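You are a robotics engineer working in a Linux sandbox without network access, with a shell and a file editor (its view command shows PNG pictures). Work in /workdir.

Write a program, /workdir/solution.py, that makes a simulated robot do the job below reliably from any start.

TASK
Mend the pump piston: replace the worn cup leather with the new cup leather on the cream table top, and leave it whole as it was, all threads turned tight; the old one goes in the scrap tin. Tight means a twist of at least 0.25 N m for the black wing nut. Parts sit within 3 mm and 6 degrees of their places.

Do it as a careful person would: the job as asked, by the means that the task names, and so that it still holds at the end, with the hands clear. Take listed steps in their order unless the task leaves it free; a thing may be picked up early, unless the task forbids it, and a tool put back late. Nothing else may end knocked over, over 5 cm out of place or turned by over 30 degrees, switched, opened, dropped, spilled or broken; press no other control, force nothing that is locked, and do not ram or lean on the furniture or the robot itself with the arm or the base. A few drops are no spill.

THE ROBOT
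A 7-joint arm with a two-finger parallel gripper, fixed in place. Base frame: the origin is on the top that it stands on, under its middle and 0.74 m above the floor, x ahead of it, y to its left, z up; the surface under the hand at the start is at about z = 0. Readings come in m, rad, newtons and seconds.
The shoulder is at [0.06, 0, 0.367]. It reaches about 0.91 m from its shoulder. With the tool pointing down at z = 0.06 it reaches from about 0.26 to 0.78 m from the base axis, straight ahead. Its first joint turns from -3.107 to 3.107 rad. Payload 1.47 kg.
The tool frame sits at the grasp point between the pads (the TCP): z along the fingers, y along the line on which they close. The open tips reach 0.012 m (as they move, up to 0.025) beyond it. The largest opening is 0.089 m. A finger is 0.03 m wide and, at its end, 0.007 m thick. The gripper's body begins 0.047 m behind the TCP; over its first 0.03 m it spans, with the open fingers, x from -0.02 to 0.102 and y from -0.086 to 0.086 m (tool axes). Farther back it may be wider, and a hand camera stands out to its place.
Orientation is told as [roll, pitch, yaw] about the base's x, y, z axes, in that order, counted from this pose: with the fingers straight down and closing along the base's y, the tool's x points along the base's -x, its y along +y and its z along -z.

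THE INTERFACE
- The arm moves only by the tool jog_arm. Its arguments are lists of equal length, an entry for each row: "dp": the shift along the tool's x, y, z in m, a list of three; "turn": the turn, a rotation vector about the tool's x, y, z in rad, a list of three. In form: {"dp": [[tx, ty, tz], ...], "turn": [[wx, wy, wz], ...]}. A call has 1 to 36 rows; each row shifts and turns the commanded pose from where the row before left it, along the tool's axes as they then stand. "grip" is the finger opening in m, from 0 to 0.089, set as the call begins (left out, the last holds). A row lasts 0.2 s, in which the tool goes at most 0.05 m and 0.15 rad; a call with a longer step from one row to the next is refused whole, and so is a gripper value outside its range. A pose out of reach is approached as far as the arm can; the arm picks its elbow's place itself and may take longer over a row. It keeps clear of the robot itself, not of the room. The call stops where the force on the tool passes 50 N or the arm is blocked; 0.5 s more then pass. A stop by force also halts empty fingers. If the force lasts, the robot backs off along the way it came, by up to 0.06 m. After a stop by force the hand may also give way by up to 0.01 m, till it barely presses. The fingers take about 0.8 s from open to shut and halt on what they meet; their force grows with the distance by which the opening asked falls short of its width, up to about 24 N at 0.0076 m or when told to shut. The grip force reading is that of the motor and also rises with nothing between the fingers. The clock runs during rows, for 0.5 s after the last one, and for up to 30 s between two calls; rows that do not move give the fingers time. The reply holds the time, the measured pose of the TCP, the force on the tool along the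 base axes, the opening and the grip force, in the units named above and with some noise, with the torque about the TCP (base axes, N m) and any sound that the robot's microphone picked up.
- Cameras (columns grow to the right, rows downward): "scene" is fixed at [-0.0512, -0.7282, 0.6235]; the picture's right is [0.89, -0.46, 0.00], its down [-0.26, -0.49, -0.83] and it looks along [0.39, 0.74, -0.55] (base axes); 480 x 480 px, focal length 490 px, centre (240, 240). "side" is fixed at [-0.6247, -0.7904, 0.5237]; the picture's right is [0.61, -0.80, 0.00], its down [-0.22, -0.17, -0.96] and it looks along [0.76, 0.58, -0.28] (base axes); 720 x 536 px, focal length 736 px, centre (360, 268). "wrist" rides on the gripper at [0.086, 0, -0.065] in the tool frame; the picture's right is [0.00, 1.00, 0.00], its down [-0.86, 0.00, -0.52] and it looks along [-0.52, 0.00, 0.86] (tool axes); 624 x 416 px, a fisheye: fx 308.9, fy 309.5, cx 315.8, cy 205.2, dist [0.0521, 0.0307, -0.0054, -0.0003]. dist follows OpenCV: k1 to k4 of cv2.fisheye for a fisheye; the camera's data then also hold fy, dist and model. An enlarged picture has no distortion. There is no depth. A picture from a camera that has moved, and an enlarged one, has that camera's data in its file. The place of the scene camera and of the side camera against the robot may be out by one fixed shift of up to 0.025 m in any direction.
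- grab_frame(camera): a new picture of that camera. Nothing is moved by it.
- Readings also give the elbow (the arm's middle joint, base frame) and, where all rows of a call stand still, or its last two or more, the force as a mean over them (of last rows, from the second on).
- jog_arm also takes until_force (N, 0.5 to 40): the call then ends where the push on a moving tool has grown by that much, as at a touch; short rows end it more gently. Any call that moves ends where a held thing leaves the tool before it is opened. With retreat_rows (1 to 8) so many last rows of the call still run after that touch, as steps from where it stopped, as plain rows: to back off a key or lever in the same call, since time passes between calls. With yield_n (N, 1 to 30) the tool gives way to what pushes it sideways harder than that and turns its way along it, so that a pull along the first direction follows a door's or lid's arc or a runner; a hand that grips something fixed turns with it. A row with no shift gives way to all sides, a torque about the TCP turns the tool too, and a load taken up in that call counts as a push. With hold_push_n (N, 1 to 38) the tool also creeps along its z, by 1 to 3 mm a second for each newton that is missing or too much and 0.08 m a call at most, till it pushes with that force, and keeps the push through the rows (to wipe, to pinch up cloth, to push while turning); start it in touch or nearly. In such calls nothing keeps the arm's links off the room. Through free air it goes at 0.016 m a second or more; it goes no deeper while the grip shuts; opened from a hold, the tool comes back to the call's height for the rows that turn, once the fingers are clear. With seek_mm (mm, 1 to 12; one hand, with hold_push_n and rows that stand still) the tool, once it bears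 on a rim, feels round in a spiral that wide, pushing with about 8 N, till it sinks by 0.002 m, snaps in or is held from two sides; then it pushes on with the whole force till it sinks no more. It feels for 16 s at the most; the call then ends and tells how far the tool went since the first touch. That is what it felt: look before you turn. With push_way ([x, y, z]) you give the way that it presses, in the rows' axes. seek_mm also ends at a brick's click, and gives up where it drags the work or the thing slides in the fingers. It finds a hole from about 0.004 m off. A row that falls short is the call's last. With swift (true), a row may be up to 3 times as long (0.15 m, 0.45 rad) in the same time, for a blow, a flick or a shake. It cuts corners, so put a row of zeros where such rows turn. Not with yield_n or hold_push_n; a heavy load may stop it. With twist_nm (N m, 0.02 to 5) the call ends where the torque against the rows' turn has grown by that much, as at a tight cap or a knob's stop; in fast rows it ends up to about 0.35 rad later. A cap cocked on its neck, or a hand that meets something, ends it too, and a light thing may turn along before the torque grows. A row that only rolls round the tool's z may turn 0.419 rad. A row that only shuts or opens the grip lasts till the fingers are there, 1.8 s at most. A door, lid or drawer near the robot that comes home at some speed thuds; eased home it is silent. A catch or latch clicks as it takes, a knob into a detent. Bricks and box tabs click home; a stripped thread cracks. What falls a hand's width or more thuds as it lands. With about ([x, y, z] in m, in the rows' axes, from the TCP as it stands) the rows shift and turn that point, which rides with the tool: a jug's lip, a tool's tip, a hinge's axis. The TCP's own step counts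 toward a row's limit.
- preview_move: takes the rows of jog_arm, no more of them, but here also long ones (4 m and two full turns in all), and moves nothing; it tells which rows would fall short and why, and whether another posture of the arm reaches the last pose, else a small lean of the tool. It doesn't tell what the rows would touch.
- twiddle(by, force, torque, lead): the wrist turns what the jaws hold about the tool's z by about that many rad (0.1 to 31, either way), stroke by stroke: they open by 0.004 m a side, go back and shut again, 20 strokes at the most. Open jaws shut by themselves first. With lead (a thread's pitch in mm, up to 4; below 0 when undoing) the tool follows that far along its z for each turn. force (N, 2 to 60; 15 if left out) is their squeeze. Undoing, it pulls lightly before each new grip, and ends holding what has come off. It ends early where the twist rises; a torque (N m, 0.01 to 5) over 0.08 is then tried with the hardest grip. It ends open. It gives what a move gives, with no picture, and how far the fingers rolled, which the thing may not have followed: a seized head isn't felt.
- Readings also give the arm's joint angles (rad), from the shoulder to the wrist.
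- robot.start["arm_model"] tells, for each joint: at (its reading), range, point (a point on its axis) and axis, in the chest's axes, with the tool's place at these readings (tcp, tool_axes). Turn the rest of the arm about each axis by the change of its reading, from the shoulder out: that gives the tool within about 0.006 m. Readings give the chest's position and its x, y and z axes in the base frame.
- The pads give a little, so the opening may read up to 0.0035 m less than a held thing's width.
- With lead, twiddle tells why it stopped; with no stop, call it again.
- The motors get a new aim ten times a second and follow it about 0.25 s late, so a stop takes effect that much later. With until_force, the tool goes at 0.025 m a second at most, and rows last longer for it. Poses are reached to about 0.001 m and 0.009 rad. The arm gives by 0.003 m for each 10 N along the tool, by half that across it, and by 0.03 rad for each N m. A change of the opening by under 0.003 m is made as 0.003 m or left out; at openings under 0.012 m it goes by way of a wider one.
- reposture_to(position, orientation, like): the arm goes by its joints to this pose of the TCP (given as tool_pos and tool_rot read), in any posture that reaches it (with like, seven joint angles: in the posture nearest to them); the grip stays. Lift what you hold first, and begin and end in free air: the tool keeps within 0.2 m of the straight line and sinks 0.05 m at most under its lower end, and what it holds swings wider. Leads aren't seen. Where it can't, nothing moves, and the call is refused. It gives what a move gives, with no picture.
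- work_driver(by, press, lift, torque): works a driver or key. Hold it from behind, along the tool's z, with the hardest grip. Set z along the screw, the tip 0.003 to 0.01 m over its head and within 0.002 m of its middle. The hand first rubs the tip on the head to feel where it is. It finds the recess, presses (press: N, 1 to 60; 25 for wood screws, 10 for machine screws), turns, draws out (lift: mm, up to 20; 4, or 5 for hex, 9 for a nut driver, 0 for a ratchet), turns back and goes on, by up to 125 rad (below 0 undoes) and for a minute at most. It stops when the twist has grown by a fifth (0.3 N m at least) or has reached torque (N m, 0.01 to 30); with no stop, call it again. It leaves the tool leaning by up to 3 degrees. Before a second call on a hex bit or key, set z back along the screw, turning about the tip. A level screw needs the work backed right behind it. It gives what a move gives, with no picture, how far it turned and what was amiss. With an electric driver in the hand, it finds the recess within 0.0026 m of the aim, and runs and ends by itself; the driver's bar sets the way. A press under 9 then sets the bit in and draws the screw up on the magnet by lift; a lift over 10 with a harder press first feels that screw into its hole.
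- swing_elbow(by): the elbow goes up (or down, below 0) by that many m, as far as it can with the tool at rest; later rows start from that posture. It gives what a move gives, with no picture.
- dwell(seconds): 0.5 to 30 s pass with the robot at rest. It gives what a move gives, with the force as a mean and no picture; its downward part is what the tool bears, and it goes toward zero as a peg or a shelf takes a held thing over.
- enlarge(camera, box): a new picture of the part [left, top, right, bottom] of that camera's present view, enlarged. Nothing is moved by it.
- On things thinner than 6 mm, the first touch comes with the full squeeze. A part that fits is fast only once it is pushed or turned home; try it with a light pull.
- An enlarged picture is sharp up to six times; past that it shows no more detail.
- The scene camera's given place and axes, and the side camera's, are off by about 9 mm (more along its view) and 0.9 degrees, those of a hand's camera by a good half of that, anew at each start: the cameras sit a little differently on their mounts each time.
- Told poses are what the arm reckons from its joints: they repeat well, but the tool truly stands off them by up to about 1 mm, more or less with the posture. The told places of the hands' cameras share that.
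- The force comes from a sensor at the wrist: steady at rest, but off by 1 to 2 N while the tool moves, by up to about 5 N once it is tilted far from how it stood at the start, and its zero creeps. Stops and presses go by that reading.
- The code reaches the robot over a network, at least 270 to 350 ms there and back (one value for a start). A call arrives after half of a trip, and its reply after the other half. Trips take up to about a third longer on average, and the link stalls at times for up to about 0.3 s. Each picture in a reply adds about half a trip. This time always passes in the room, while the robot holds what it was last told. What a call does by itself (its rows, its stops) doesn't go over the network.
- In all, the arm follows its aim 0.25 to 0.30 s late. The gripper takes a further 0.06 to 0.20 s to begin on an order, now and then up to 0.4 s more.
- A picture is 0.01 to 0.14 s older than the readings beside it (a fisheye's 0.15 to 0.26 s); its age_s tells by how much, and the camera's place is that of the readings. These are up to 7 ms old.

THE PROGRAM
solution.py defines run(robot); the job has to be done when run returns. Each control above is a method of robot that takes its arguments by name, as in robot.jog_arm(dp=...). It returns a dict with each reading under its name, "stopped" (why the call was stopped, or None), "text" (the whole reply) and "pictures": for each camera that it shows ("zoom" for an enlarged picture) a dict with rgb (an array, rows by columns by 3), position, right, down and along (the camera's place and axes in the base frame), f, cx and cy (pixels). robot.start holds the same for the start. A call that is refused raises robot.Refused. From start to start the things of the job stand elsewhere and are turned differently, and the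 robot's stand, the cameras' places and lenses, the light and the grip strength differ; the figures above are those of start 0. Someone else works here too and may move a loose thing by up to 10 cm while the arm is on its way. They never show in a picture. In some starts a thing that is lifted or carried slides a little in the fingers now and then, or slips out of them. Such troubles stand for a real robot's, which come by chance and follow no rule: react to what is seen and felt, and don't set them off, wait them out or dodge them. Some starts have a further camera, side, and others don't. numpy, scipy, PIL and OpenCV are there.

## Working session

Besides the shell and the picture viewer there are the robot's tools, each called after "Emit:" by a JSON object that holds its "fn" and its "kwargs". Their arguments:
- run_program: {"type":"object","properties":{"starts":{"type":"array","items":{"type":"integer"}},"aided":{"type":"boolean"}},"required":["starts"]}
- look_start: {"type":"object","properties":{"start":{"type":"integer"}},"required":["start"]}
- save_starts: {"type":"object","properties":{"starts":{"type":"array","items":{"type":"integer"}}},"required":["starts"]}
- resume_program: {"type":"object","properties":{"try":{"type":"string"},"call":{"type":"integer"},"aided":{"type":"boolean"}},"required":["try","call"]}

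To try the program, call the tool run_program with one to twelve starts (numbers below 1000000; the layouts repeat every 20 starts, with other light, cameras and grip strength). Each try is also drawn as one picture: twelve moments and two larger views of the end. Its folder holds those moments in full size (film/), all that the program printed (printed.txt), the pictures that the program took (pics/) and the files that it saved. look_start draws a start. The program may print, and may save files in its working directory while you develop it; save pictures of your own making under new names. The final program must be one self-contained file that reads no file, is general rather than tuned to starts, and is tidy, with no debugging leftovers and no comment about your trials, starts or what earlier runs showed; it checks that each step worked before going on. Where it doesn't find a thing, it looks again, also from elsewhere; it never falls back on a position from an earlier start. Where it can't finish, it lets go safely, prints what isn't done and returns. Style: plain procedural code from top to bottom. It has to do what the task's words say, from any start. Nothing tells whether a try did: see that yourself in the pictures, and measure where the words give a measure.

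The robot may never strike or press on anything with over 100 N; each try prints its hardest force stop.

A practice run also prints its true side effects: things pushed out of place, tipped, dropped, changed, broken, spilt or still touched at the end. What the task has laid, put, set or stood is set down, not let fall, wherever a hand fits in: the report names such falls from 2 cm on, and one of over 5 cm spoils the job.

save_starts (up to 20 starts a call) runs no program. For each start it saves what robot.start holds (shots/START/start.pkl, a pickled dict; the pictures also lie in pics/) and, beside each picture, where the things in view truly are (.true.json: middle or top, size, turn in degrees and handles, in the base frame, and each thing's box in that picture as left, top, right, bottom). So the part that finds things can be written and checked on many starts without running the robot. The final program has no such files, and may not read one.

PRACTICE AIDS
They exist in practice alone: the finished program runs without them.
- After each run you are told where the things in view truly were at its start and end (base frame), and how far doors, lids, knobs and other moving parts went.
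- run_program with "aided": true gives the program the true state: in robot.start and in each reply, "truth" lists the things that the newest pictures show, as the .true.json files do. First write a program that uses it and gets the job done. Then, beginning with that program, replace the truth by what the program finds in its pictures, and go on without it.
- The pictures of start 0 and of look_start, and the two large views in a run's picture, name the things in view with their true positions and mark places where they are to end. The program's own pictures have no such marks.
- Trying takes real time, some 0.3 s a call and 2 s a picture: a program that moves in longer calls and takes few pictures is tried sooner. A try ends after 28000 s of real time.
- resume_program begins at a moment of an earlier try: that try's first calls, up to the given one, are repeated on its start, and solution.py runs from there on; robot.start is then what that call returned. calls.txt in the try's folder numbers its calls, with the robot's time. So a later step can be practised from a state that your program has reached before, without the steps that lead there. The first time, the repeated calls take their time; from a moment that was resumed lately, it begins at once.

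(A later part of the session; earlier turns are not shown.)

```bash
cd /workdir && sed -n 420,800p dev/main.py
```

```text
    power = (dx * dx + dy * dy).sum(2) + 0.035 ** 2
    return np.dstack([(dx * dx - dy * dy).sum(2) / power, 2 * (dx * dy).sum(2) / power])


def fit(pic, thing, axes, guess, spans, pivot=UP, angles=(0.0,)):
    """Fit a thing's outline to a picture: its middle shifted from the guess by up to the span vectors, its axes
    turned about the pivot by about one of the angles. Gives the middle, the angle and the share of the outline
    that lies on edges."""
    if 'edges' not in pic:
        pic['edges'] = edges(pic)
    sharp = pic['edges']
    soft = cv2.GaussianBlur(sharp, (0, 0), 0.0007 * pic['f'] / np.linalg.norm(guess - pic['position']))

    def placed(place, angle):
        lying = rotation(angle * pivot) @ axes
        solids = thing.views[int((pic['position'] - place) @ lying[:, 2] < 0)]
        return outline(pic, [solid @ lying.T + place for solid in solids])

    def agreement(field, points, normals):
        return (sample(field, pic, points) * normals).sum(-1).mean(-1)

    spans = np.array(spans)
    lengths = np.linalg.norm(spans, axis=1)
    shares = [np.linspace(-1, 1, 2 * int(np.ceil(length / 0.002)) + 1) for length in lengths]
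    shifts = np.stack(np.meshgrid(*shares), -1).reshape(-1, len(spans)) @ spans
    trials = []
    for angle in angles:
        points, normals = placed(guess, angle)
        scores = agreement(soft, points[::3] + shifts[:, None], normals[::3])
        trials.append((scores.max(), angle, guess + shifts[scores.argmax()]))
    _, angle, place = max(trials, key=lambda trial: trial[0])

    freedom = np.c_[0.001 * spans / lengths[:, None], np.zeros(len(spans))]
    if len(angles) > 1:
        freedom = np.vstack([freedom, [0, 0, 0, 0.04]])
    simplex = np.vstack([np.zeros(len(freedom)), 0.7 * np.eye(len(freedom))])
    for field in (soft, sharp):
        points, normals = placed(place, angle)

        def misfit(x):
            change = x @ freedom
            return -agreement(field, (points - place) @ rotation(change[3] * pivot).T + place + change[:3], normals)

        best = minimize(misfit, simplex[0], method='Nelder-Mead',
                        options=dict(initial_simplex=simplex, xatol=0.03, fatol=0.001))
        place, angle = place + best.x @ freedom[:, :3], angle + best.x @ freedom[:, 3]
    return place, angle, -best.fun


def box(level, depth=0.0):
    """Span vectors for a fit."""
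    return [span for span in np.diag([level, level, depth]) if span.any()]


# ---------------------------------------------------------------- room for the hand

def survey(radius, azimuths):
    """Pictures from high above all parts of the table."""
    if wound_up():
        take_working_posture(azimuth(st.pos))
    rise(HIGH)
    pics = []
    for side in sorted(azimuths, reverse=bool(azimuth(st.pos) > 0)):
        move(around(side, radius, 0.42), side, 0.55, grip=0.089)
        pics.append(picture())
    return pics


def map_room(pics):
    """Keep, for each survey picture, how far each pixel is from anything solid and from anything but bare table."""
    masks = [colours(pic) for pic in pics]
    st.fingers = cv2.dilate(np.min([mask['thing'] * (1 - mask['red']) for mask in masks], 0), np.ones((9, 9))) > 0

    def distance(mask):
        blocked = cv2.morphologyEx((mask > 0) * np.uint8(1) * ~st.fingers, cv2.MORPH_OPEN, np.ones((3, 3)))
        return cv2.distanceTransform(1 - blocked, cv2.DIST_L2, 5)

    st.room = [(pic, np.dstack([~st.fingers, distance(mask['solid']), distance(mask['thing'])]).astype(np.float32))
               for pic, mask in zip(pics, masks)]


def seen_clear(points, layer, unseen):
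    """The widest clear cone round each point that any survey picture shows."""
    widest, views = 0.0, 0
    for pic, layers in st.room:
        values = sample(layers, pic, points)
        shown = values[..., 0] > 0.99
        cone = values[..., layer] / pic['f'] * np.linalg.norm(points - pic['position'], axis=-1)
        widest, views = np.maximum(widest, cone * shown), views + shown
    return np.where(views < 2, np.maximum(widest, unseen), widest)


def free_space(points):
    return seen_clear(points, 1, 0.08)


def gap_from(side, over):
    """Distance from a solid, given how far points are beside it and over it."""
    return np.hypot(np.maximum(side, 0), np.maximum(over, 0)) + np.minimum(np.maximum(side, over), 0)


def gap_to(points, place, radius, height):
    """Distance from points to an upright cylinder."""
    return gap_from(apart(points, place) - radius, points[..., 2] - place[2] - height)


def outside_tin(points):
    """Level distance from the tin's wall; below zero inside it."""
    return (abs((points - st.tin.place) @ rotation(st.tin.yaw * UP))[..., :2] - [0.062, 0.052]).max(-1)


def hand_spheres(opening):
    """The hand as spheres: x, y, z in the tool's axes and radius."""
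    half, tips = opening / 2, tips_beyond(opening)
    finger = [(0.01, half + 0.004, tips - 0.005, 0.005), (-0.01, half + 0.004, tips - 0.005, 0.005),
              (0.008, half + 0.008, tips - 0.03, 0.009), (-0.008, half + 0.008, tips - 0.03, 0.009),
              (0, half + 0.024, -0.045, 0.018), (0, 0.05, -0.075, 0.026), (0.08, 0.02, -0.07, 0.024)]
    return np.array([*finger, *(np.array(finger) * [1, -1, 1, 1]), (0.04, 0, -0.075, 0.028),
                     (0, 0, -0.12, 0.045), (0, 0, -0.2, 0.055)])


def stance(tcp, spheres, item, headings=None, wish=lambda heading, lean: abs(lean), leans=LEANS):
    """The heading and lean that reach a TCP position at an item with room round the hand and go least against a
    wish; and how poor even that choice is."""
    side = azimuth(tcp)
    swings = np.arange(-2.4, 2.41, 0.15) if headings is None else wrap(np.array(headings) - side)
    choices = np.array([(side + swing, lean) for swing in swings for lean in leans])
    axes = np.array([hand_axes(*choice) for choice in choices])
    centres = tcp + spheres[:, :3] @ axes.transpose(0, 2, 1)
    gaps = [free_space(centres), gap_to(centres, SHOULDER, 0.12, 0.1), gap_to(centres, SHOULDER, 0.08, 0.5),
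            gap_to(centres, st.rod, 0.012, ROD_TOP), gap_to(centres, st.rod, 0.036, 0.04),
            gap_from(abs(outside_tin(centres)) - 0.003, centres[..., 2] - st.tin.height)]
    gaps += [gap_to(centres, other.place, other.radius, other.height)
             for other in st.parts if other is not item and other is not st.hand]
    cramp = (np.maximum(1 - (np.min(gaps, 0) - spheres[:, 3]) / 0.025, 0) ** 2).sum(1)
    wrists = tcp - WRIST * axes[:, :, 2]
    stretch = np.hypot(apart(wrists, SHOULDER) - 0.076, wrists[:, 2] - 0.367)
    strain = np.maximum(stretch - 0.632, 0) + 0.3 * np.maximum(0.225 - apart(wrists, SHOULDER), 0)
    swing = abs(choices[:, 0] - side)
    cost = cramp + 2000 * strain + 8 * wish(*choices.T) + 0.1 * swing + 100 * (swing > 2.6)
    return *choices[cost.argmin()], cost.min()


def landing(spot):
    """The stance for setting the held part down on a spot, as upright as the hand allows."""
    level = np.clip(level_lean(), *LEAN_RANGE)
    if level > STEEP:
        spheres = np.vstack([hand_spheres(WIDE), (-0.076, 0, -WRIST, 0.055)])
        return stance(spot + 0.03 * UP, spheres, None, [azimuth(spot)], lambda heading, lean: 0, [level])
    leans = np.unique(np.clip(level + np.array(LEANS), LEAN_RANGE[0], STEEP))
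    return stance(spot + 0.03 * UP, hand_spheres(WIDE), None, None, lambda heading, lean: 4 * abs(lean - level), leans)


def free_spot():
    """A spot of bare table near the piston where the hand can set its part down and take it up again."""
    radii = np.arange(0.5, 0.68, 0.03) if level_lean() > STEEP else np.arange(0.29, 0.6, 0.02)
    spots = np.array([around(a, r, 0) for a in np.arange(-1.7, 1.5, 0.05) for r in radii])
    taken = [(thing.place, thing.radius + 0.01) for thing in (st.tin, *st.parts) if thing is not st.hand]
    taken += [(st.rod, 0.06)] + [(spot, 0.05) for spot in st.bad_spots]
    room = np.min([seen_clear(spots, 2, 0.0)] + [apart(spots, place) - radius for place, radius in taken], 0)
    worth = np.minimum(room, 0.13 if tilt(st.hand) > 1 else 0.09) - 0.1 * apart(spots, st.rod)
    return min(spots[np.argsort(-worth)[:40]], key=lambda spot: round(landing(spot)[2]))


# ---------------------------------------------------------------- finding things

def calibrate(views):
    """The rod's place and the camera's seat on its mount that explain where the piston showed in each view."""
    def misfit(x):
        errors = [x[2:5] / 0.005, x[5:] / 0.007]
        for pic, shown in views:
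            eye, axes = camera(pic, x[2:])
            error, ray = (np.r_[x[:2], st.piston.height / 2] - eye) @ axes - shown, shown / np.linalg.norm(shown)
            errors.append((error - 0.75 * ray * (error @ ray)) / 0.0002)
        return np.concatenate(errors)

    best = least_squares(misfit, np.r_[st.rod[:2], st.mount], x_scale=0.001, loss='soft_l1').x
    st.rod, st.mount = np.r_[best[:2], 0], best[2:]


def measure_piston(guess):
    """Look at what may be the piston from above and from all round; tell whether it is the piston."""
    st.rod, st.mount, views = guess, np.zeros(6), []
    for swing, z in [(-2.1, HIGH), (-2.1, 0.155), (-0.7, 0.155), (0.7, 0.155), (2.1, 0.155), (0.0, 0.22)]:
        heading = azimuth(st.rod) + swing
        back = 0.04 if z > 0.2 else 0
        move(at_height(st.rod, z) - back * hand_axes(heading)[:, 0], heading, 0.0)
        pic = close_up(st.rod + 0.065 * UP, 0.085)
        spans = box(0.014, 0.012) if views else box(0.024, 0.006)
        angles = st.nut.yaw + np.array([-0.05, 0.05]) if views else np.arange(0, np.pi, 0.2)
        middle, yaw, score = fit(pic, st.piston, np.eye(3), st.rod + st.piston.height / 2 * UP, spans, UP, angles)
        if score > 0.5:
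            eye, axes = camera(pic, st.mount)
            views.append((pic, (middle - eye) @ axes))
            st.nut.yaw = yaw
            calibrate(views)
        elif not views:
            return False
    return len(views) >= 4


def find_everything():
    pics = []
    for radius, azimuths in SURVEYS:
        pics += survey(radius, azimuths)
        learn_table_colour(pics)
        map_room(pics)
        if st.worn.place is None and any(map(measure_piston, candidates(pics, st.piston.pattern, SHOULDER, 0.86)[:3])):
            for item in (st.nut, st.keeper, st.upper, st.spacer, st.worn):
                item.place = st.rod + item.seat * UP
        if st.worn.place is not None:
            for thing in (st.tin, st.new):
                thing.place = next(iter(sightings(thing, pics, SHOULDER, 0.86)), None)
        missing = [thing.name for thing in (st.tin, *st.parts) if thing.place is None]
        if not missing:
            return locate(st.tin)
    raise Unfinished('not found: ' + ', '.join(missing))


def sightings(thing, pics, centre, span):
    """Where pictures show something like a thing, apart from the other parts and the fixed things."""
    spots = candidates(pics, thing.pattern, centre, span)
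    if thing is st.tin or not spots:
        return spots
    others = [st.rod] + [other.place for other in st.parts if other is not thing and other.place is not None]
    return [spot for spot, room in zip(spots, free_space(np.array(spots) + 0.01 * UP))
            if all(apart(spot, other) > 0.025 for other in others) and (room > 0.003 or over_tin(spot))]


def on_rod(item):
    return apart(item.place, st.rod) < 0.005


def over_tin(spot):
    return st.tin.place is not None and outside_tin(spot) < -0.005


def fit_lying(pic, thing, spot, rests):
    """The best fit of a thing that lies near a spot in one of the (tilt, roll) poses: score, place, yaw, pose."""
    floor = at_height(spot, TIN_FLOOR if thing is not st.tin and over_tin(spot) else 0)
    fits = []
    for angles in rests:
        rest = Rotation.from_euler('XZ', angles).as_matrix()
        level = abs(rest[2, 2]) > 0.999
        yaws = np.arange(0, np.pi if level else 2 * np.pi, 0.11)
        yaws = yaws[:1] if level and thing is not st.nut and thing is not st.tin else yaws
        lift = (thing.height / 2 if level else half_height(thing, rest)) * UP
        middle, yaw, score = fit(pic, thing, rest, floor + lift, box(0.016), UP, yaws)
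        fits.append((score, middle - lift, yaw, rest))
    return max(fits, key=lambda one: one[0])


def look_at(thing, spot):
    """Look closely for a thing near a spot and note how it lies; tell whether it is there."""
    if apart(spot, st.rod) < 0.005:
        return look_on_rod(thing)
    heading, lean, _ = stance(spot + 0.05 * UP, hand_spheres(WIDE), thing)
    if apart(st.pos, spot) < 0.02 and abs(st.lean - lean) < 0.1:
        heading, lean = st.heading, st.lean
    ray = hand_axes(heading, lean)[:, 2]
    travel(spot * FLAT + ray / ray[2] * (CARRY + 0.04 * (thing is st.tin)), heading, lean)
    pic = close_up(at_height(spot, 0.015), thing.radius + 0.03)
    best = fit_lying(pic, thing, spot, [(0, 0)])
    if thing is not st.tin and (thing.fallen or best[0] < 0.45):
        best = max(best, fit_lying(pic, thing, spot, thing.rests), key=lambda one: one[0])
    if thing is not st.tin and thing.fallen and best[0] < 0.55:
        leaning = fit_lying(pic, thing, spot, [(angle, 0) for angle in np.arange(0.15, 3.1, 0.15)])
        best = leaning if leaning[0] > 0.55 else best
    if best[0] < 0.45:
        return False
    thing.place, thing.yaw, thing.rest = best[1:]
    return True


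def look_on_rod(item):
    """Look for a part on the rod and note its height; tell whether it is there."""
    travel(at_height(st.rod, CARRY), st.heading if apart(st.pos, st.rod) < 0.02 else azimuth(st.rod) - np.pi / 2)
    guess = st.rod + (item.seat + ROD_TOP + item.height) / 2 * UP
    middle, yaw, score = fit(close_up(guess, 0.058), item, np.eye(3), guess, box(0.001, (ROD_TOP - item.seat) / 2),
                             UP, np.arange(0, np.pi, 0.1) if item is st.nut else (0.0,))
    if score < 0.45 or middle[2] - item.height / 2 < item.seat - 0.004:
        return False
    item.place, item.yaw, item.rest = at_height(st.rod, middle[2] - item.height / 2), yaw, np.eye(3)
    return True


def locate(thing):
    """Find a thing anew: where it last was, then round about there, then on the rod and on the whole table."""
    last, tried = thing.place, []

    def among(spots):
        for spot in sorted(spots[:4], key=lambda spot: apart(spot, last)):
            if sum(apart(spot, other) < 0.012 for other in tried) < 2:
                tried.append(spot)
                if look_at(thing, spot):
                    return True
        return False

    if look_at(thing, last):
        return
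    side = azimuth(last)
    travel(around(side, np.clip(apart(last, SHOULDER), 0.39, 0.6), HIGH), side, 0.3, grip=0.089)
    if among(sightings(thing, [picture()], last, 0.25)) or thing is not st.tin and look_on_rod(thing):
        return
    for radius, azimuths in SURVEYS:
        if among(sightings(thing, survey(radius, azimuths), SHOULDER, 0.86)):
            return
    raise Unfinished(f'the {thing.name} was not found')


# ---------------------------------------------------------------- taking and setting down

def holding():
    """Tell whether the part is still between the fingers; if not, note where it left them."""
    item = st.hand
    if item is not None and st.opening < st.grip_width - 0.008:
        item.place, item.fallen, st.hand = at_height(st.pos, 0), True, None
        set_grip(WIDE)
    return st.hand is not None


def span(item, heading):
    """A part's width between fingers with this heading."""
    if tilt(item) < 0.1:
        return item.width
    return np.ptp(np.vstack(item.views[0]) @ item.rest.T @ hand_axes(heading - item.yaw)[:, 1])


def take_hold(item):
    """Note how a part sits in the fingers that have shut on it; tell whether they did."""
    if not -0.009 < st.opening - span(item, st.heading) < 0.003:
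        return False
    axes = rotation(item.yaw * UP) @ item.rest
    st.hand, st.grip_width, item.fallen = item, st.opening, tilt(item) > 0.1
    st.grip_middle = (item.place + half_height(item, axes) * UP - st.pos) @ st.axes
    st.grip_axes = st.axes.T @ axes
    return True


def let_go():
    st.hand = None
    set_grip(min(st.opening + 0.021, WIDE))
    rise()


def tips_depth(opening, lean):
    """How far the fingers' lowest corner is under the TCP."""
    return tips_beyond(opening) * np.cos(lean) + 0.015 * abs(np.sin(lean))


def grip_pose(item, heading, lean):
    """The TCP position at which the pads' ends take a part."""
    axes = hand_axes(heading, lean)
    if tilt(item) < 0.1:
        pads = item.place + (item.tips + 0.004 + 0.008 * abs(np.sin(lean))) * UP
        return pads - (tips_beyond(item.held) - 0.004) * axes[:, 2]
    # A tumbled part is taken near the pads' corner that is lowest when the part is lowest.
    lift, width = half_height(item, item.rest), span(item, heading) - 0.002
    tcp = item.place + lift * UP - axes @ [0.006 if lift < 0.016 else -0.006, 0, tips_beyond(width) - 0.008]
    return at_height(tcp, max(tcp[2], item.place[2] + 0.0015 + tips_depth(width, lean)))


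def grip_stance(item, shun):
    """How to take a part from the table, shunning headings that failed. A tumbled part is taken so that leaning
    the hand will right it; where there is no room for that, crosswise, to be carried into the open first."""
    def shunned(heading):
        return sum(0.6 * (abs(wrap(heading - other, np.pi)) < 0.4) for other in shun)

    def righting(heading, lean):
        forward = (tilt(item) > 3.1) | (np.sin(item.yaw - heading) > 0)
        turn = np.where(forward, LEAN_RANGE[1] - lean, lean - LEAN_RANGE[0])
        return shunned(heading) + abs(lean) + 4 * np.maximum(min(tilt(item) - 0.3, np.ptp(LEAN_RANGE)) - turn, 0)

    def crosswise(heading, lean):
        return shunned(heading) + 2 * abs(lean) + 0.8

    def best(heading, wish):
        headings = None if heading is None else [heading, heading + np.pi]
        return stance(grip_pose(item, heading or 0, 0), hand_spheres(span(item, heading or 0) + 0.016), item,
                      headings, wish)
```

```bash
cd /workdir && sed -n 800,1100p dev/main.py; cat dev/data.py; cat dev/build.sh dev/build_tip.sh dev/build_resume.sh
```

```text
    if item is not st.nut and not 0.1 < tilt(item) < 3.1:
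        return best(None, righting)
    if tilt(item) < 0.1:
        return best(item.yaw - HUB_FLAT, righting)
    return min(best(item.yaw + np.pi / 2, righting), best(item.yaw, crosswise), key=lambda choice: choice[2])


def pick_up(item, shun):
    heading, lean, _ = (azimuth(st.rod) - np.pi / 2, 0.0, 0) if on_rod(item) else grip_stance(item, shun)
    shun.append(heading)
    goal = grip_pose(item, heading, lean)
    if not travel(at_height(goal, CARRY), heading, lean, grip=span(item, heading) + 0.016):
        return False
    move(at_height(goal, min(goal[2] + 0.035, CARRY)), heading, lean)
    feel_to(goal, heading, lean)
    miss = np.linalg.norm(st.pos - goal)
    if miss > (0.012 if item.fallen else 0.003):
        return False
    if miss < 0.003:
        settle(goal, heading, lean)
    set_grip(0.0)
    return take_hold(item)


def check_grip():
    """See how the part now sits in the fingers; tell whether it was made out."""
    item, across = st.hand, st.axes[:, 1]
    pinch = np.eye(3) - np.outer(across, across) * max(1 - st.opening / item.width, 0)
    middle = st.pos + st.axes @ st.grip_middle
    middle, pitch, score = fit(close_up(middle, 0.052), item, pinch @ st.axes @ st.grip_axes, middle,
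                               st.axes.T * [[0.014], [0.001], [0.012]], across, np.arange(-0.6, 0.61, 0.1))
    if score < 0.3:
        return False
    st.grip_middle, st.grip_axes = (middle - st.pos) @ st.axes, rotation([0, pitch, 0]) @ st.grip_axes
    return True


def level_lean():
    """The lean at which the held part is upright; one that is upside down is turned by leaning forward."""
    x, y, z = st.grip_axes[:, 2]
    return 0.0 if abs(y) > 0.7 else wrap(np.arctan2(x, -z) - 1) + 1


def foot_offset(axes):
    """From the TCP to the held part's foot, with the hand along these axes."""
    return axes @ st.grip_middle - half_height(st.hand, axes @ st.grip_axes) * UP


def foot_height():
    return st.pos[2] + foot_offset(st.axes)[2]


def set_down(spot):
    """Carry the held part to a spot and lower it till it touches; tell whether it was set down there."""
    item = st.hand
    heading, lean, _ = landing(spot)
    goal = spot - foot_offset(hand_axes(heading, lean))
    goal[2] = max(goal[2], spot[2] + tips_depth(st.opening, lean))
    touched = (travel(at_height(goal, CARRY), heading, lean) and move(goal + 0.045 * UP, heading, lean)
               and feel_to(goal - 0.012 * UP, heading, lean))
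    if not holding():
        return False
    if not touched or st.pos[2] > goal[2] + 0.011:
        st.bad_spots.append(spot)
        rise()
        return False
    item.place = spot
    let_go()
    return True


def park():
    """Stand the held part on a free spot of the table."""
    for _ in range(4):
        if set_down(free_spot()):
            return True
        if not holding():
            return False
    raise Unfinished(f'there was no free spot for the {st.hand.name}')


def put_in_tin():
    """Set the held part down in the tin, if the tin is still where it was."""
    return look_at(st.tin, st.tin.place) and holding() and set_down(at_height(st.tin.place, TIN_FLOOR))


def slide_onto_rod(seat, heading):
    """Thread the held part on the rod, down to a seat; tell whether it got there."""
    item = st.hand
    travel(at_height(st.rod, CARRY), heading)
    if not holding() or not check_grip():
        return False
    lean, usual = level_lean(), tips_beyond(item.held) + item.tips - item.height / 2
    if abs(lean) > 0.2 or abs(st.grip_middle[0]) > 0.008 or abs(st.grip_middle[2] - usual) > 0.005:
        return False
    over = st.rod + (ROD_TOP + 0.005) * UP - foot_offset(hand_axes(heading, lean))
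    move(over, heading, lean)
    settle(over, heading, lean)
    note_idle()
    for _ in range(3):
        feel_to(st.pos + (seat - 0.004 - foot_height()) * UP)
        if not holding() or foot_height() < seat + (0.0015 if item is st.nut else 0.0025):
            break
        jog([REST] * 3, hold_push_n=7, seek_mm=4, push_way=(-st.axes[2]).tolist())
    if not holding():
        return False
    item.place = at_height(st.rod, foot_height())
    return item.place[2] < seat + (0.0027 if item is st.nut else 0.008)


# ---------------------------------------------------------------- the wing nut

def stroke(angle, count):
    """Rows that turn the nut (anticlockwise from above is positive) and follow its thread."""
    return [[0, 0, -HALF_PITCH * angle / np.pi / count, 0, 0, -angle / count]] * count


def note_idle():
    """Take the present force and torque as those of no load."""
    st.idle_force, st.idle_twist = st.reply.get('mean force', st.reply['force'])[2], st.reply['ft_torque'][2]


def nut_lifts():
    """Pull lightly on the held nut; tell whether it comes up, or else ease off again."""
    low = st.pos[2]
    for _ in range(5):
        jog([[0, 0, -0.003, 0, 0, 0]] + [REST] * 3)
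        if st.reply.get('mean force', st.reply['force'])[2] < st.idle_force - 3:
            jog([[0, 0, 0.002, 0, 0, 0]])
            return False
        if st.pos[2] > low + 0.004:
            break
    return True


def reach_for_nut(heading):
    """Open the fingers, roll round the nut to a heading and centre on it."""
    angle = heading - st.heading
    goal = grip_pose(st.nut, heading, 0.0)
    jog([REST] + [[0, 0, 0, 0, 0, -angle / 9]] * 9, grip=WIDE)
    move(goal, heading, 0.0)
    settle(goal, heading, 0.0)
    note_idle()


def unscrew():
    """Turn the nut off the rod in half turns; tell whether it ended up in the fingers."""
    nut, side = st.nut, azimuth(st.rod)
    end = side + np.pi / 2
    heading = side - 0.6 + wrap(nut.yaw + HUB_FLAT - side + 0.6, np.pi)
    travel(at_height(st.rod, CARRY), heading, grip=WIDE)
    if feel_to(grip_pose(nut, heading, 0.0), heading, 0.0):
        return False
    for _ in range(24):
        reach_for_nut(heading)
        ran = jog([REST] + stroke(end - heading, 10), grip=0.0)
        nut.place, nut.yaw = nut.place + HALF_PITCH * (end - heading) / np.pi * UP, end - HUB_FLAT
        if not ran or not take_hold(nut):
            return False
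        if nut_lifts():
            return True
        st.hand, heading = None, end - np.pi
    raise Unfinished('the wing nut did not come off')


def start_thread(first, last):
    """Press the held nut on the rod and turn it from one heading to another; tell whether its thread has taken."""
    for _ in range(3):
        if not slide_onto_rod(THREAD_START, first):
            return False
        down, angle = -st.axes[2], st.heading - last
        jog([[0, 0, 0, *(down * angle / 26)]] * 26, hold_push_n=5, push_way=down.tolist(),
            about=((at_height(st.rod, st.pos[2]) - st.pos) @ st.axes).tolist())
        if not nut_lifts():
            return True
    return False


def screw_on():
    """Put the held nut on the rod and turn it down tight; tell whether it is."""
    nut, side = st.nut, azimuth(st.rod)
    first, last = side + np.pi / 2, side - np.pi / 2
    wings = st.axes @ st.grip_axes[:, 0]
    offset = wrap(np.arctan2(wings[1], wings[0]) - st.heading, np.pi) - HUB_FLAT
    if not start_thread(first - offset, last - offset):
        return False
    st.hand, nut.place = None, at_height(st.rod, THREAD_START)
    set_grip(WIDE)
    move(grip_pose(nut, st.heading, 0.0), lean=0.0)
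    for _ in range(20):
        nut.place = nut.place - HALF_PITCH * UP
        reach_for_nut(first)
        ran = jog([REST] + stroke(-np.pi, 9 if nut.place[2] > nut.seat + 0.003 else 18), grip=0.0, twist_nm=0.3)
        if abs(st.opening - nut.held) > 0.004:
            return False
        if not ran:
            return tighten()
    raise Unfinished('the wing nut did not run down its thread')


def tighten():
    """Turn on in small steps until the twist stays over the mark."""
    firm = 0
    for _ in range(30):
        jog([[0, 0, 0, 0, 0, 0.015 if firm else 0.04]])
        firm = firm + 1 if st.reply['ft_torque'][2] - st.idle_twist > TIGHT else 0
        if firm == 2:
            let_go()
            return True
    return False


def fit_on_rod():
    item = st.hand
    if item is st.nut:
        return screw_on()
    if not slide_onto_rod(item.seat, azimuth(st.rod) - np.pi / 2):
        return False
    let_go()
    return True


# ---------------------------------------------------------------- the job

def seated(item):
    return on_rod(item) and abs(item.place[2] - item.seat) < 0.003


def parked(item):
    return not on_rod(item) and tilt(item) < 0.1


def in_tin(item):
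    return over_tin(item.place)


def bring(item, put, arrived):
    """Take a part from wherever it is and put it somewhere, until a look shows that it has arrived."""
    shun, done = [], False
    for _ in range(14):
        if put is put_in_tin:
            locate(st.tin)
        locate(item)
        if done and arrived(item):
            return
        taken = unscrew() if item is st.nut and on_rod(item) else pick_up(item, shun)
        if taken:
            shun.clear()
            rise()
        done = holding() and not item.fallen and put()
        if holding():
            rise()
            park()
        elif st.pos[2] < CARRY - 0.005:
            let_go()
    raise Unfinished(f'the {item.name} could not be put in its place')


def stop_safely():
    """Stand down whatever is held and take the hand away."""
    try:
        if holding():
            rise()
            park()
    except (Unfinished, st.robot.Refused):
        feel_to(at_height(st.pos, 0.02))
    set_grip(WIDE)
    rise(HIGH)


def run(robot):
    st.robot, st.hand, st.mount, st.bad_spots = robot, None, np.zeros(6), []
    note(robot.start)
    eye, axes = camera(robot.start['pictures']['wrist'], st.mount)
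    st.camera_shift, st.camera_axes = (eye - st.pos) @ st.axes, st.axes.T @ axes
    make_things()
    steps = [(item, park, parked, 'taken off') for item in (st.nut, st.keeper, st.upper, st.spacer)]
    steps += [(st.worn, put_in_tin, in_tin, 'put in the scrap tin')]
    steps += [(item, fit_on_rod, seated, 'fitted') for item in (st.new, st.spacer, st.upper, st.keeper)]
    steps += [(st.nut, fit_on_rod, seated, 'screwed on tight')]
    try:
        take_working_posture(azimuth(st.pos))
        find_everything()
        while steps:
            bring(*steps[0][:3])
            steps.pop(0)
        rise(HIGH)
        print('The piston is mended.')
    except (Unfinished, robot.Refused) as reason:
        stop_safely()
        print(f'Stopped: {reason}. Not done:', '; '.join(f'{step[0].name} {step[3]}' for step in steps))
import pickle,glob,numpy as np,cv2
def load(folder,tag=''):
    return [pickle.load(open(f,'rb')) for f in sorted(glob.glob(f'{folder}/snap_*{tag}.pkl'))]
def things(snaps):
    T={}
    for s in snaps:
        for t in s['truth'] or []:
            c=t.get('centre',t.get('top'))
            if c is None: continue
            n=t['name']
            if n=='cup leather' and c[2]<0.02: n='new'
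            T.setdefault(n,dict(t,c=np.array(c)))
    return T
def fit(im,S=234):
    h,w=im.shape[:2]; k=S/max(h,w); o=np.zeros((S,S,3),np.uint8); im=cv2.resize(im,None,fx=k,fy=k,interpolation=cv2.INTER_AREA); o[:im.shape[0],:im.shape[1]]=im; return o
def sheet(ims,cols,out='/tmp/a.png'):
    ims=[np.dstack([i]*3) if i.ndim==2 else i for i in ims]
    h=max(i.shape[0] for i in ims);w=max(i.shape[1] for i in ims)
    M=np.zeros((h*((len(ims)+cols-1)//cols),w*cols,3),np.uint8)
    for k,i in enumerate(ims): M[k//cols*h:k//cols*h+i.shape[0],k%cols*w:k%cols*w+i.shape[1]]=i
    cv2.imwrite(out,M[:,:,::-1])
R11=sorted(glob.glob('/workdir/runs/011_start*'))
def fits(folder):
    d=pickle.load(open(f'{folder}/fits.pkl','rb'))
    for e in d['fits']:
        e['pic']['rgb']=cv2.imread(f"{folder}/p_{e['pic']['_n']:03d}.png")[:,:,::-1].copy()
    return d
def overlay(m,pic,solids,k=1.0,col=(0,255,255)):
    im = np.clip((pic['rgb'] / 255.) ** 0.65 * 255, 0, 255).astype(np.uint8)
    im = cv2.resize(im, None, fx=k, fy=k, interpolation=cv2.INTER_CUBIC)
    for u, v in m.project(pic, m.outline(pic, solids)[0]):
        cv2.circle(im, (int(((u + .5) * k - .5) * 16), int(((v + .5) * k - .5) * 16)), 14, col, -1, cv2.LINE_AA, 4)
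    return im
def show(m,e,k=1.0):
    m.st.mount=e['mount']
    if 'out' not in e: im=np.clip((e['pic']['rgb'] / 255.) ** 0.65 * 255, 0, 255).astype(np.uint8)
    else:
        R=m.rotation(e['out'][1]*e['axis'])
        if 'shape' not in e:
            if not hasattr(m.st,'parts'): m.make_things()
            R=R@e['lying']; t=[t for t in m.st.parts+[m.st.tin,m.st.piston] if t.name==e['name']][0]
            e=dict(e,shape=t.views[int((e['pic']['position']-e['out'][0])@R[:,2]<0)])
        im=overlay(m,e['pic'],[s@R.T+e['out'][0] for s in e['shape']],k)
    cv2.putText(im,'#%d %.2f'%(e['pic']['_n'],e['out'][2] if 'out' in e else 0),(6,24),0,0.8,(255,255,0),2)
    return im

def best(folder):
    """the best fit (or plain picture) for each picture number"""
    B={}
    for e in fits(folder)['fits']:
        n=e['pic']['_n']
        if n not in B or 'out' in e and e['out'][2]>B[n]['out'][2]: B[n]=e
    return B
#!/bin/bash
cd /workdir
{ cat dev/main.py; echo; echo "_TRACED = '''bring locate look_at look_on_rod grip_stance pick_up check_grip take_hold set_down park put_in_tin slide_onto_rod unscrew screw_on start_thread tighten nut_lifts measure_piston sightings candidates free_spot stop_safely'''.split()"; cat dev/logger.py; } > solution.py
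python3 -m py_compile solution.py && wc -l dev/main.py
#!/bin/bash
cd /workdir; bash dev/build.sh; cat dev/harness.py >> solution.py; python3 -m py_compile solution.py
#!/bin/bash
cd /workdir; bash dev/build.sh; cat dev/harness2.py >> solution.py; python3 -m py_compile solution.py
```

```bash
cd /workdir && cat dev/logger.py dev/harness.py; cat dev/summ.py; ls runs | tr '\n' ' '; ls runs/021_start141 | head -20; nproc
```

```text
# ================= development logging =================
import pickle as _pk, traceback as _tb, time as _tm
_L = []
_N = [0]
def _log(*a):
    with open('log.txt', 'a') as f: f.write(' '.join(str(x) for x in a) + '\n')
def _r(x, k=4):
    if isinstance(x, SimpleNamespace): return x.name
    if isinstance(x, (float, np.floating)): return round(float(x), k)
    if isinstance(x, np.ndarray): return np.round(x, k).tolist() if x.size < 10 else '...'
    if isinstance(x, (list, tuple)): return [_r(v, k) for v in x] if len(x) < 8 else '...'
    if isinstance(x, dict): return 'pic'
    if callable(x): return getattr(x, '__name__', 'f')
    return x
class _Robot:
    def __init__(s, r): s._r = r; s.start = r.start; s.Refused = r.Refused
    def __getattr__(s, n):
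        def call(**kw):
            _N[0] += 1
            r = getattr(s._r, n)(**kw)
            if r.get('pictures'):
                for p in r['pictures'].values(): p['_n'] = _N[0]; p['_truth'] = r.get('truth'); p['_hand'] = st.hand.name if st.hand else None
            else:
                snd = [l[:200] for l in r['text'].split('\n') if 'sound' in l or 'heard' in l or ('short' in l and not r['stopped'])]
                _log('      #%d' % _N[0], r.get('time'), len(kw.get('dp', [])), {k: _r(v, 3) for k, v in kw.items() if k not in ('dp', 'turn', 'push_way', 'like', 'position', 'orientation')} or '', r['tool_pos'], r['tool_rot'], 'F', r.get('mean force', r['force']), 'M', r['ft_torque'][2], 'w', r['gripper_width'], 'q', np.round(r['joint angles'], 1).tolist(), ('STOP ' + r['stopped'][:110]) if r['stopped'] else '', *snd)
            return r
        return call
_D = [0]
def _trace(name):
    f = globals()[name]
    def g(*a, **k):
        _log('  ' * _D[0] + '>' + name, _r(list(a)))
        _D[0] += 1
        try: out = f(*a, **k)
        finally: _D[0] -= 1
        _log('  ' * _D[0] + '<' + name, _r(out), ('foot %s lean %.3f' % (_r(st.grip_middle), level_lean())) if name in ('check_grip', 'take_hold') and st.hand else '')
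        return out
    g.__name__ = name
    globals()[name] = g
for _n in _TRACED:
    if _n in globals(): _trace(_n)
_fit = fit
def _keep(pic): return {k: v for k, v in pic.items() if k not in ('rgb', 'edges')}
def fit(pic, thing, axes, guess, spans, pivot=UP, angles=(0.0,)):
    t = _tm.process_time()
    out = _fit(pic, thing, axes, guess, spans, pivot, angles)
    tr = [x for x in pic.get('_truth') or [] if 'leaflet' not in x['name']]
    c = lambda x: np.array(x.get('centre', x.get('top')))
    near = sorted(tr, key=lambda x: np.linalg.norm(c(x) - out[0]))[:1]
    tl = np.arccos(np.clip(axes[2, 2], -1, 1))
    if out[2] > 0.35 or tl < 0.05: _log('  ' * _D[0] + 'FIT #%d' % pic['_n'], _r(out[0]), 'tilt %.2f ang %.3f score %.2f' % (tl, *out[1:]), *[(x['name'], c(x).tolist(), x.get('yaw'), x.get('tilt')) for x in near])
    _L.append(dict(pic=_keep(pic), name=thing.name, lying=axes, guess=guess, spans=spans, axis=pivot, angles=angles, out=out, mount=st.mount.copy(), pos=st.pos, axes=st.axes, opening=st.opening))
    if not pic.get('_saved'): cv2.imwrite('p_%03d.png' % pic['_n'], pic['rgb'][:, :, ::-1]); pic['_saved'] = 1
    return out
_picture = picture
def picture():
    pic = _picture()
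    _L.append(dict(pic={k: v for k, v in pic.items() if k != 'rgb'}, mount=st.mount.copy(), pos=st.pos, axes=st.axes))
    cv2.imwrite('p_%03d.png' % pic['_n'], pic['rgb'][:, :, ::-1])
    return pic
_run = run
def run(robot):
    try: _run(_Robot(robot))
    except Exception: print(_tb.format_exc()[-900:])
    _pk.dump(dict(fits=_L, table=getattr(st, 'table', None), rod=getattr(st, 'rod', None), mount=st.mount), open('fits.pkl', 'wb'))
    print('t', st.reply['time'])

# ================= practice only: tip each part over once, to exercise the righting code =================
_tipped = set()
_bring = bring
def _tip(item):
    global grip_stance
    rng = np.random.default_rng(int(1e5 * abs(st.rod[0] + st.rod[1])) + len(_tipped))
    locate(item)
    keep = grip_stance
    heads = item.yaw - HUB_FLAT + np.array([0, np.pi]) if item is st.nut else None
    grip_stance = lambda item, shun: stance(grip_pose(item, 0, 0), hand_spheres(WIDE), item, heads, leans=(-0.45,))
    ok = pick_up(item, [])
    grip_stance = keep
    if not ok:
        let_go(); return
    rise()
    if not holding(): return
    keep = st.grip_axes; st.grip_axes = np.eye(3); spot = free_spot(); st.grip_axes = keep
    L = rng.choice([1.3, 1.57])
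    heading = azimuth(spot)
    travel(at_height(spot, CARRY), heading, L)
    move(at_height(spot, 0.14), heading, L)
    _log('TIP', item.name, 'asked', L, 'lean', st.lean)
    st.hand = None
    item.place, item.fallen = at_height(st.pos + 0.02 * st.axes[:, 2], 0), True
    set_grip(WIDE + 0.01)
    rise()
def bring(item, put, arrived):
    if not on_rod(item) and item.name not in _tipped:
        _tipped.add(item.name)
        _tip(item)
    _bring(item, put, arrived)
"""One line per try: the troubles and retries seen in its log."""
import sys,re,glob,numpy as np
for f in sorted(sum([glob.glob(f'/workdir/runs/{a}*/log.txt') for a in sys.argv[1:]],[])):
    ev=[];item='';n='';hold=None;seeks=0
    for l in open(f):
        s=l.strip()
        if s.startswith('#'):
            n=s.split()[0]
            if 'left the tool' in s: ev.append(f'{n} DROP {item}')
            if 'passed its limit' in s or 'blocked' in s: ev.append(f'{n} FORCE')
            if 'out of reach' in s and not (ev and 'short' in ev[-1]): ev.append(f'{n} short')
            if 'heard' in s: ev.append(n+' '+s[s.index('heard'):][:30])
            if 'seek_mm' in s: seeks+=1
        if s.startswith('>bring'): item=s.split("'")[1].split()[0]+('v' if 'fit_on' in s else '^')
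        m=re.search(r'foot \[(.*)\] lean (\S+)',s)
        if m:
            v=np.r_[eval(m[1]),float(m[2])]
            if 'take_hold' in s: hold=v
            elif hold is not None:
                d=v-hold
                if abs(d[:3]).max()>0.0025 or abs(d[3])>0.06: ev.append(f'{n} slid {item} x{d[0]*1e3:.0f} z{d[2]*1e3:.0f} a{d[3]:.2f}')
                hold=v
        m=re.match(r'<(\w+) False',s)
        if m and m[1] not in ('nut_lifts','take_hold','screw_on'): ev.append(f'{n} !{m[1]} {item}')
        if s.startswith('>stand_up') or s.startswith('>turn_over'): ev.append(f'{n} TURN {item}')
    print(f.split('/')[3],'seeks',seeks,'|','; '.join(ev[:14]),'...' if len(ev)>14 else '')
002_start0 003_start0 004_start0 005_start0 006_start0 007_start0 008_start0 009_start0 010_start21 010_start22 010_start25 010_start27 010_start29 010_start32 010_start34 010_start37 011_start41 011_start43 011_start44 011_start45 011_start46 011_start48 011_start49 011_start50 011_start52 011_start54 011_start57 011_start59 012_start60 012_start74 012_start77 013_start101 013_start102 013_start103 013_start104 013_start105 013_start106 013_start107 013_start108 013_start109 013_start110 013_start111 013_start112 014_start102 014_start109 014_start110 015_start113 015_start115 015_start116 015_start118 015_start120 016_start110 017_start74 018_start109 019_start77 020_start77 021_start133 021_start134 021_start136 021_start137 021_start139 021_start140 021_start141 021_start142 calls.txt
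film
film.png
fits.pkl
log.txt
p_005.png
p_007.png
p_009.png
p_011.png
p_013.png
p_015.png
p_017.png
p_019.png
p_021.png
p_023.png
p_025.png
p_027.png
p_029.png
p_112.png
p_114.png
2
```

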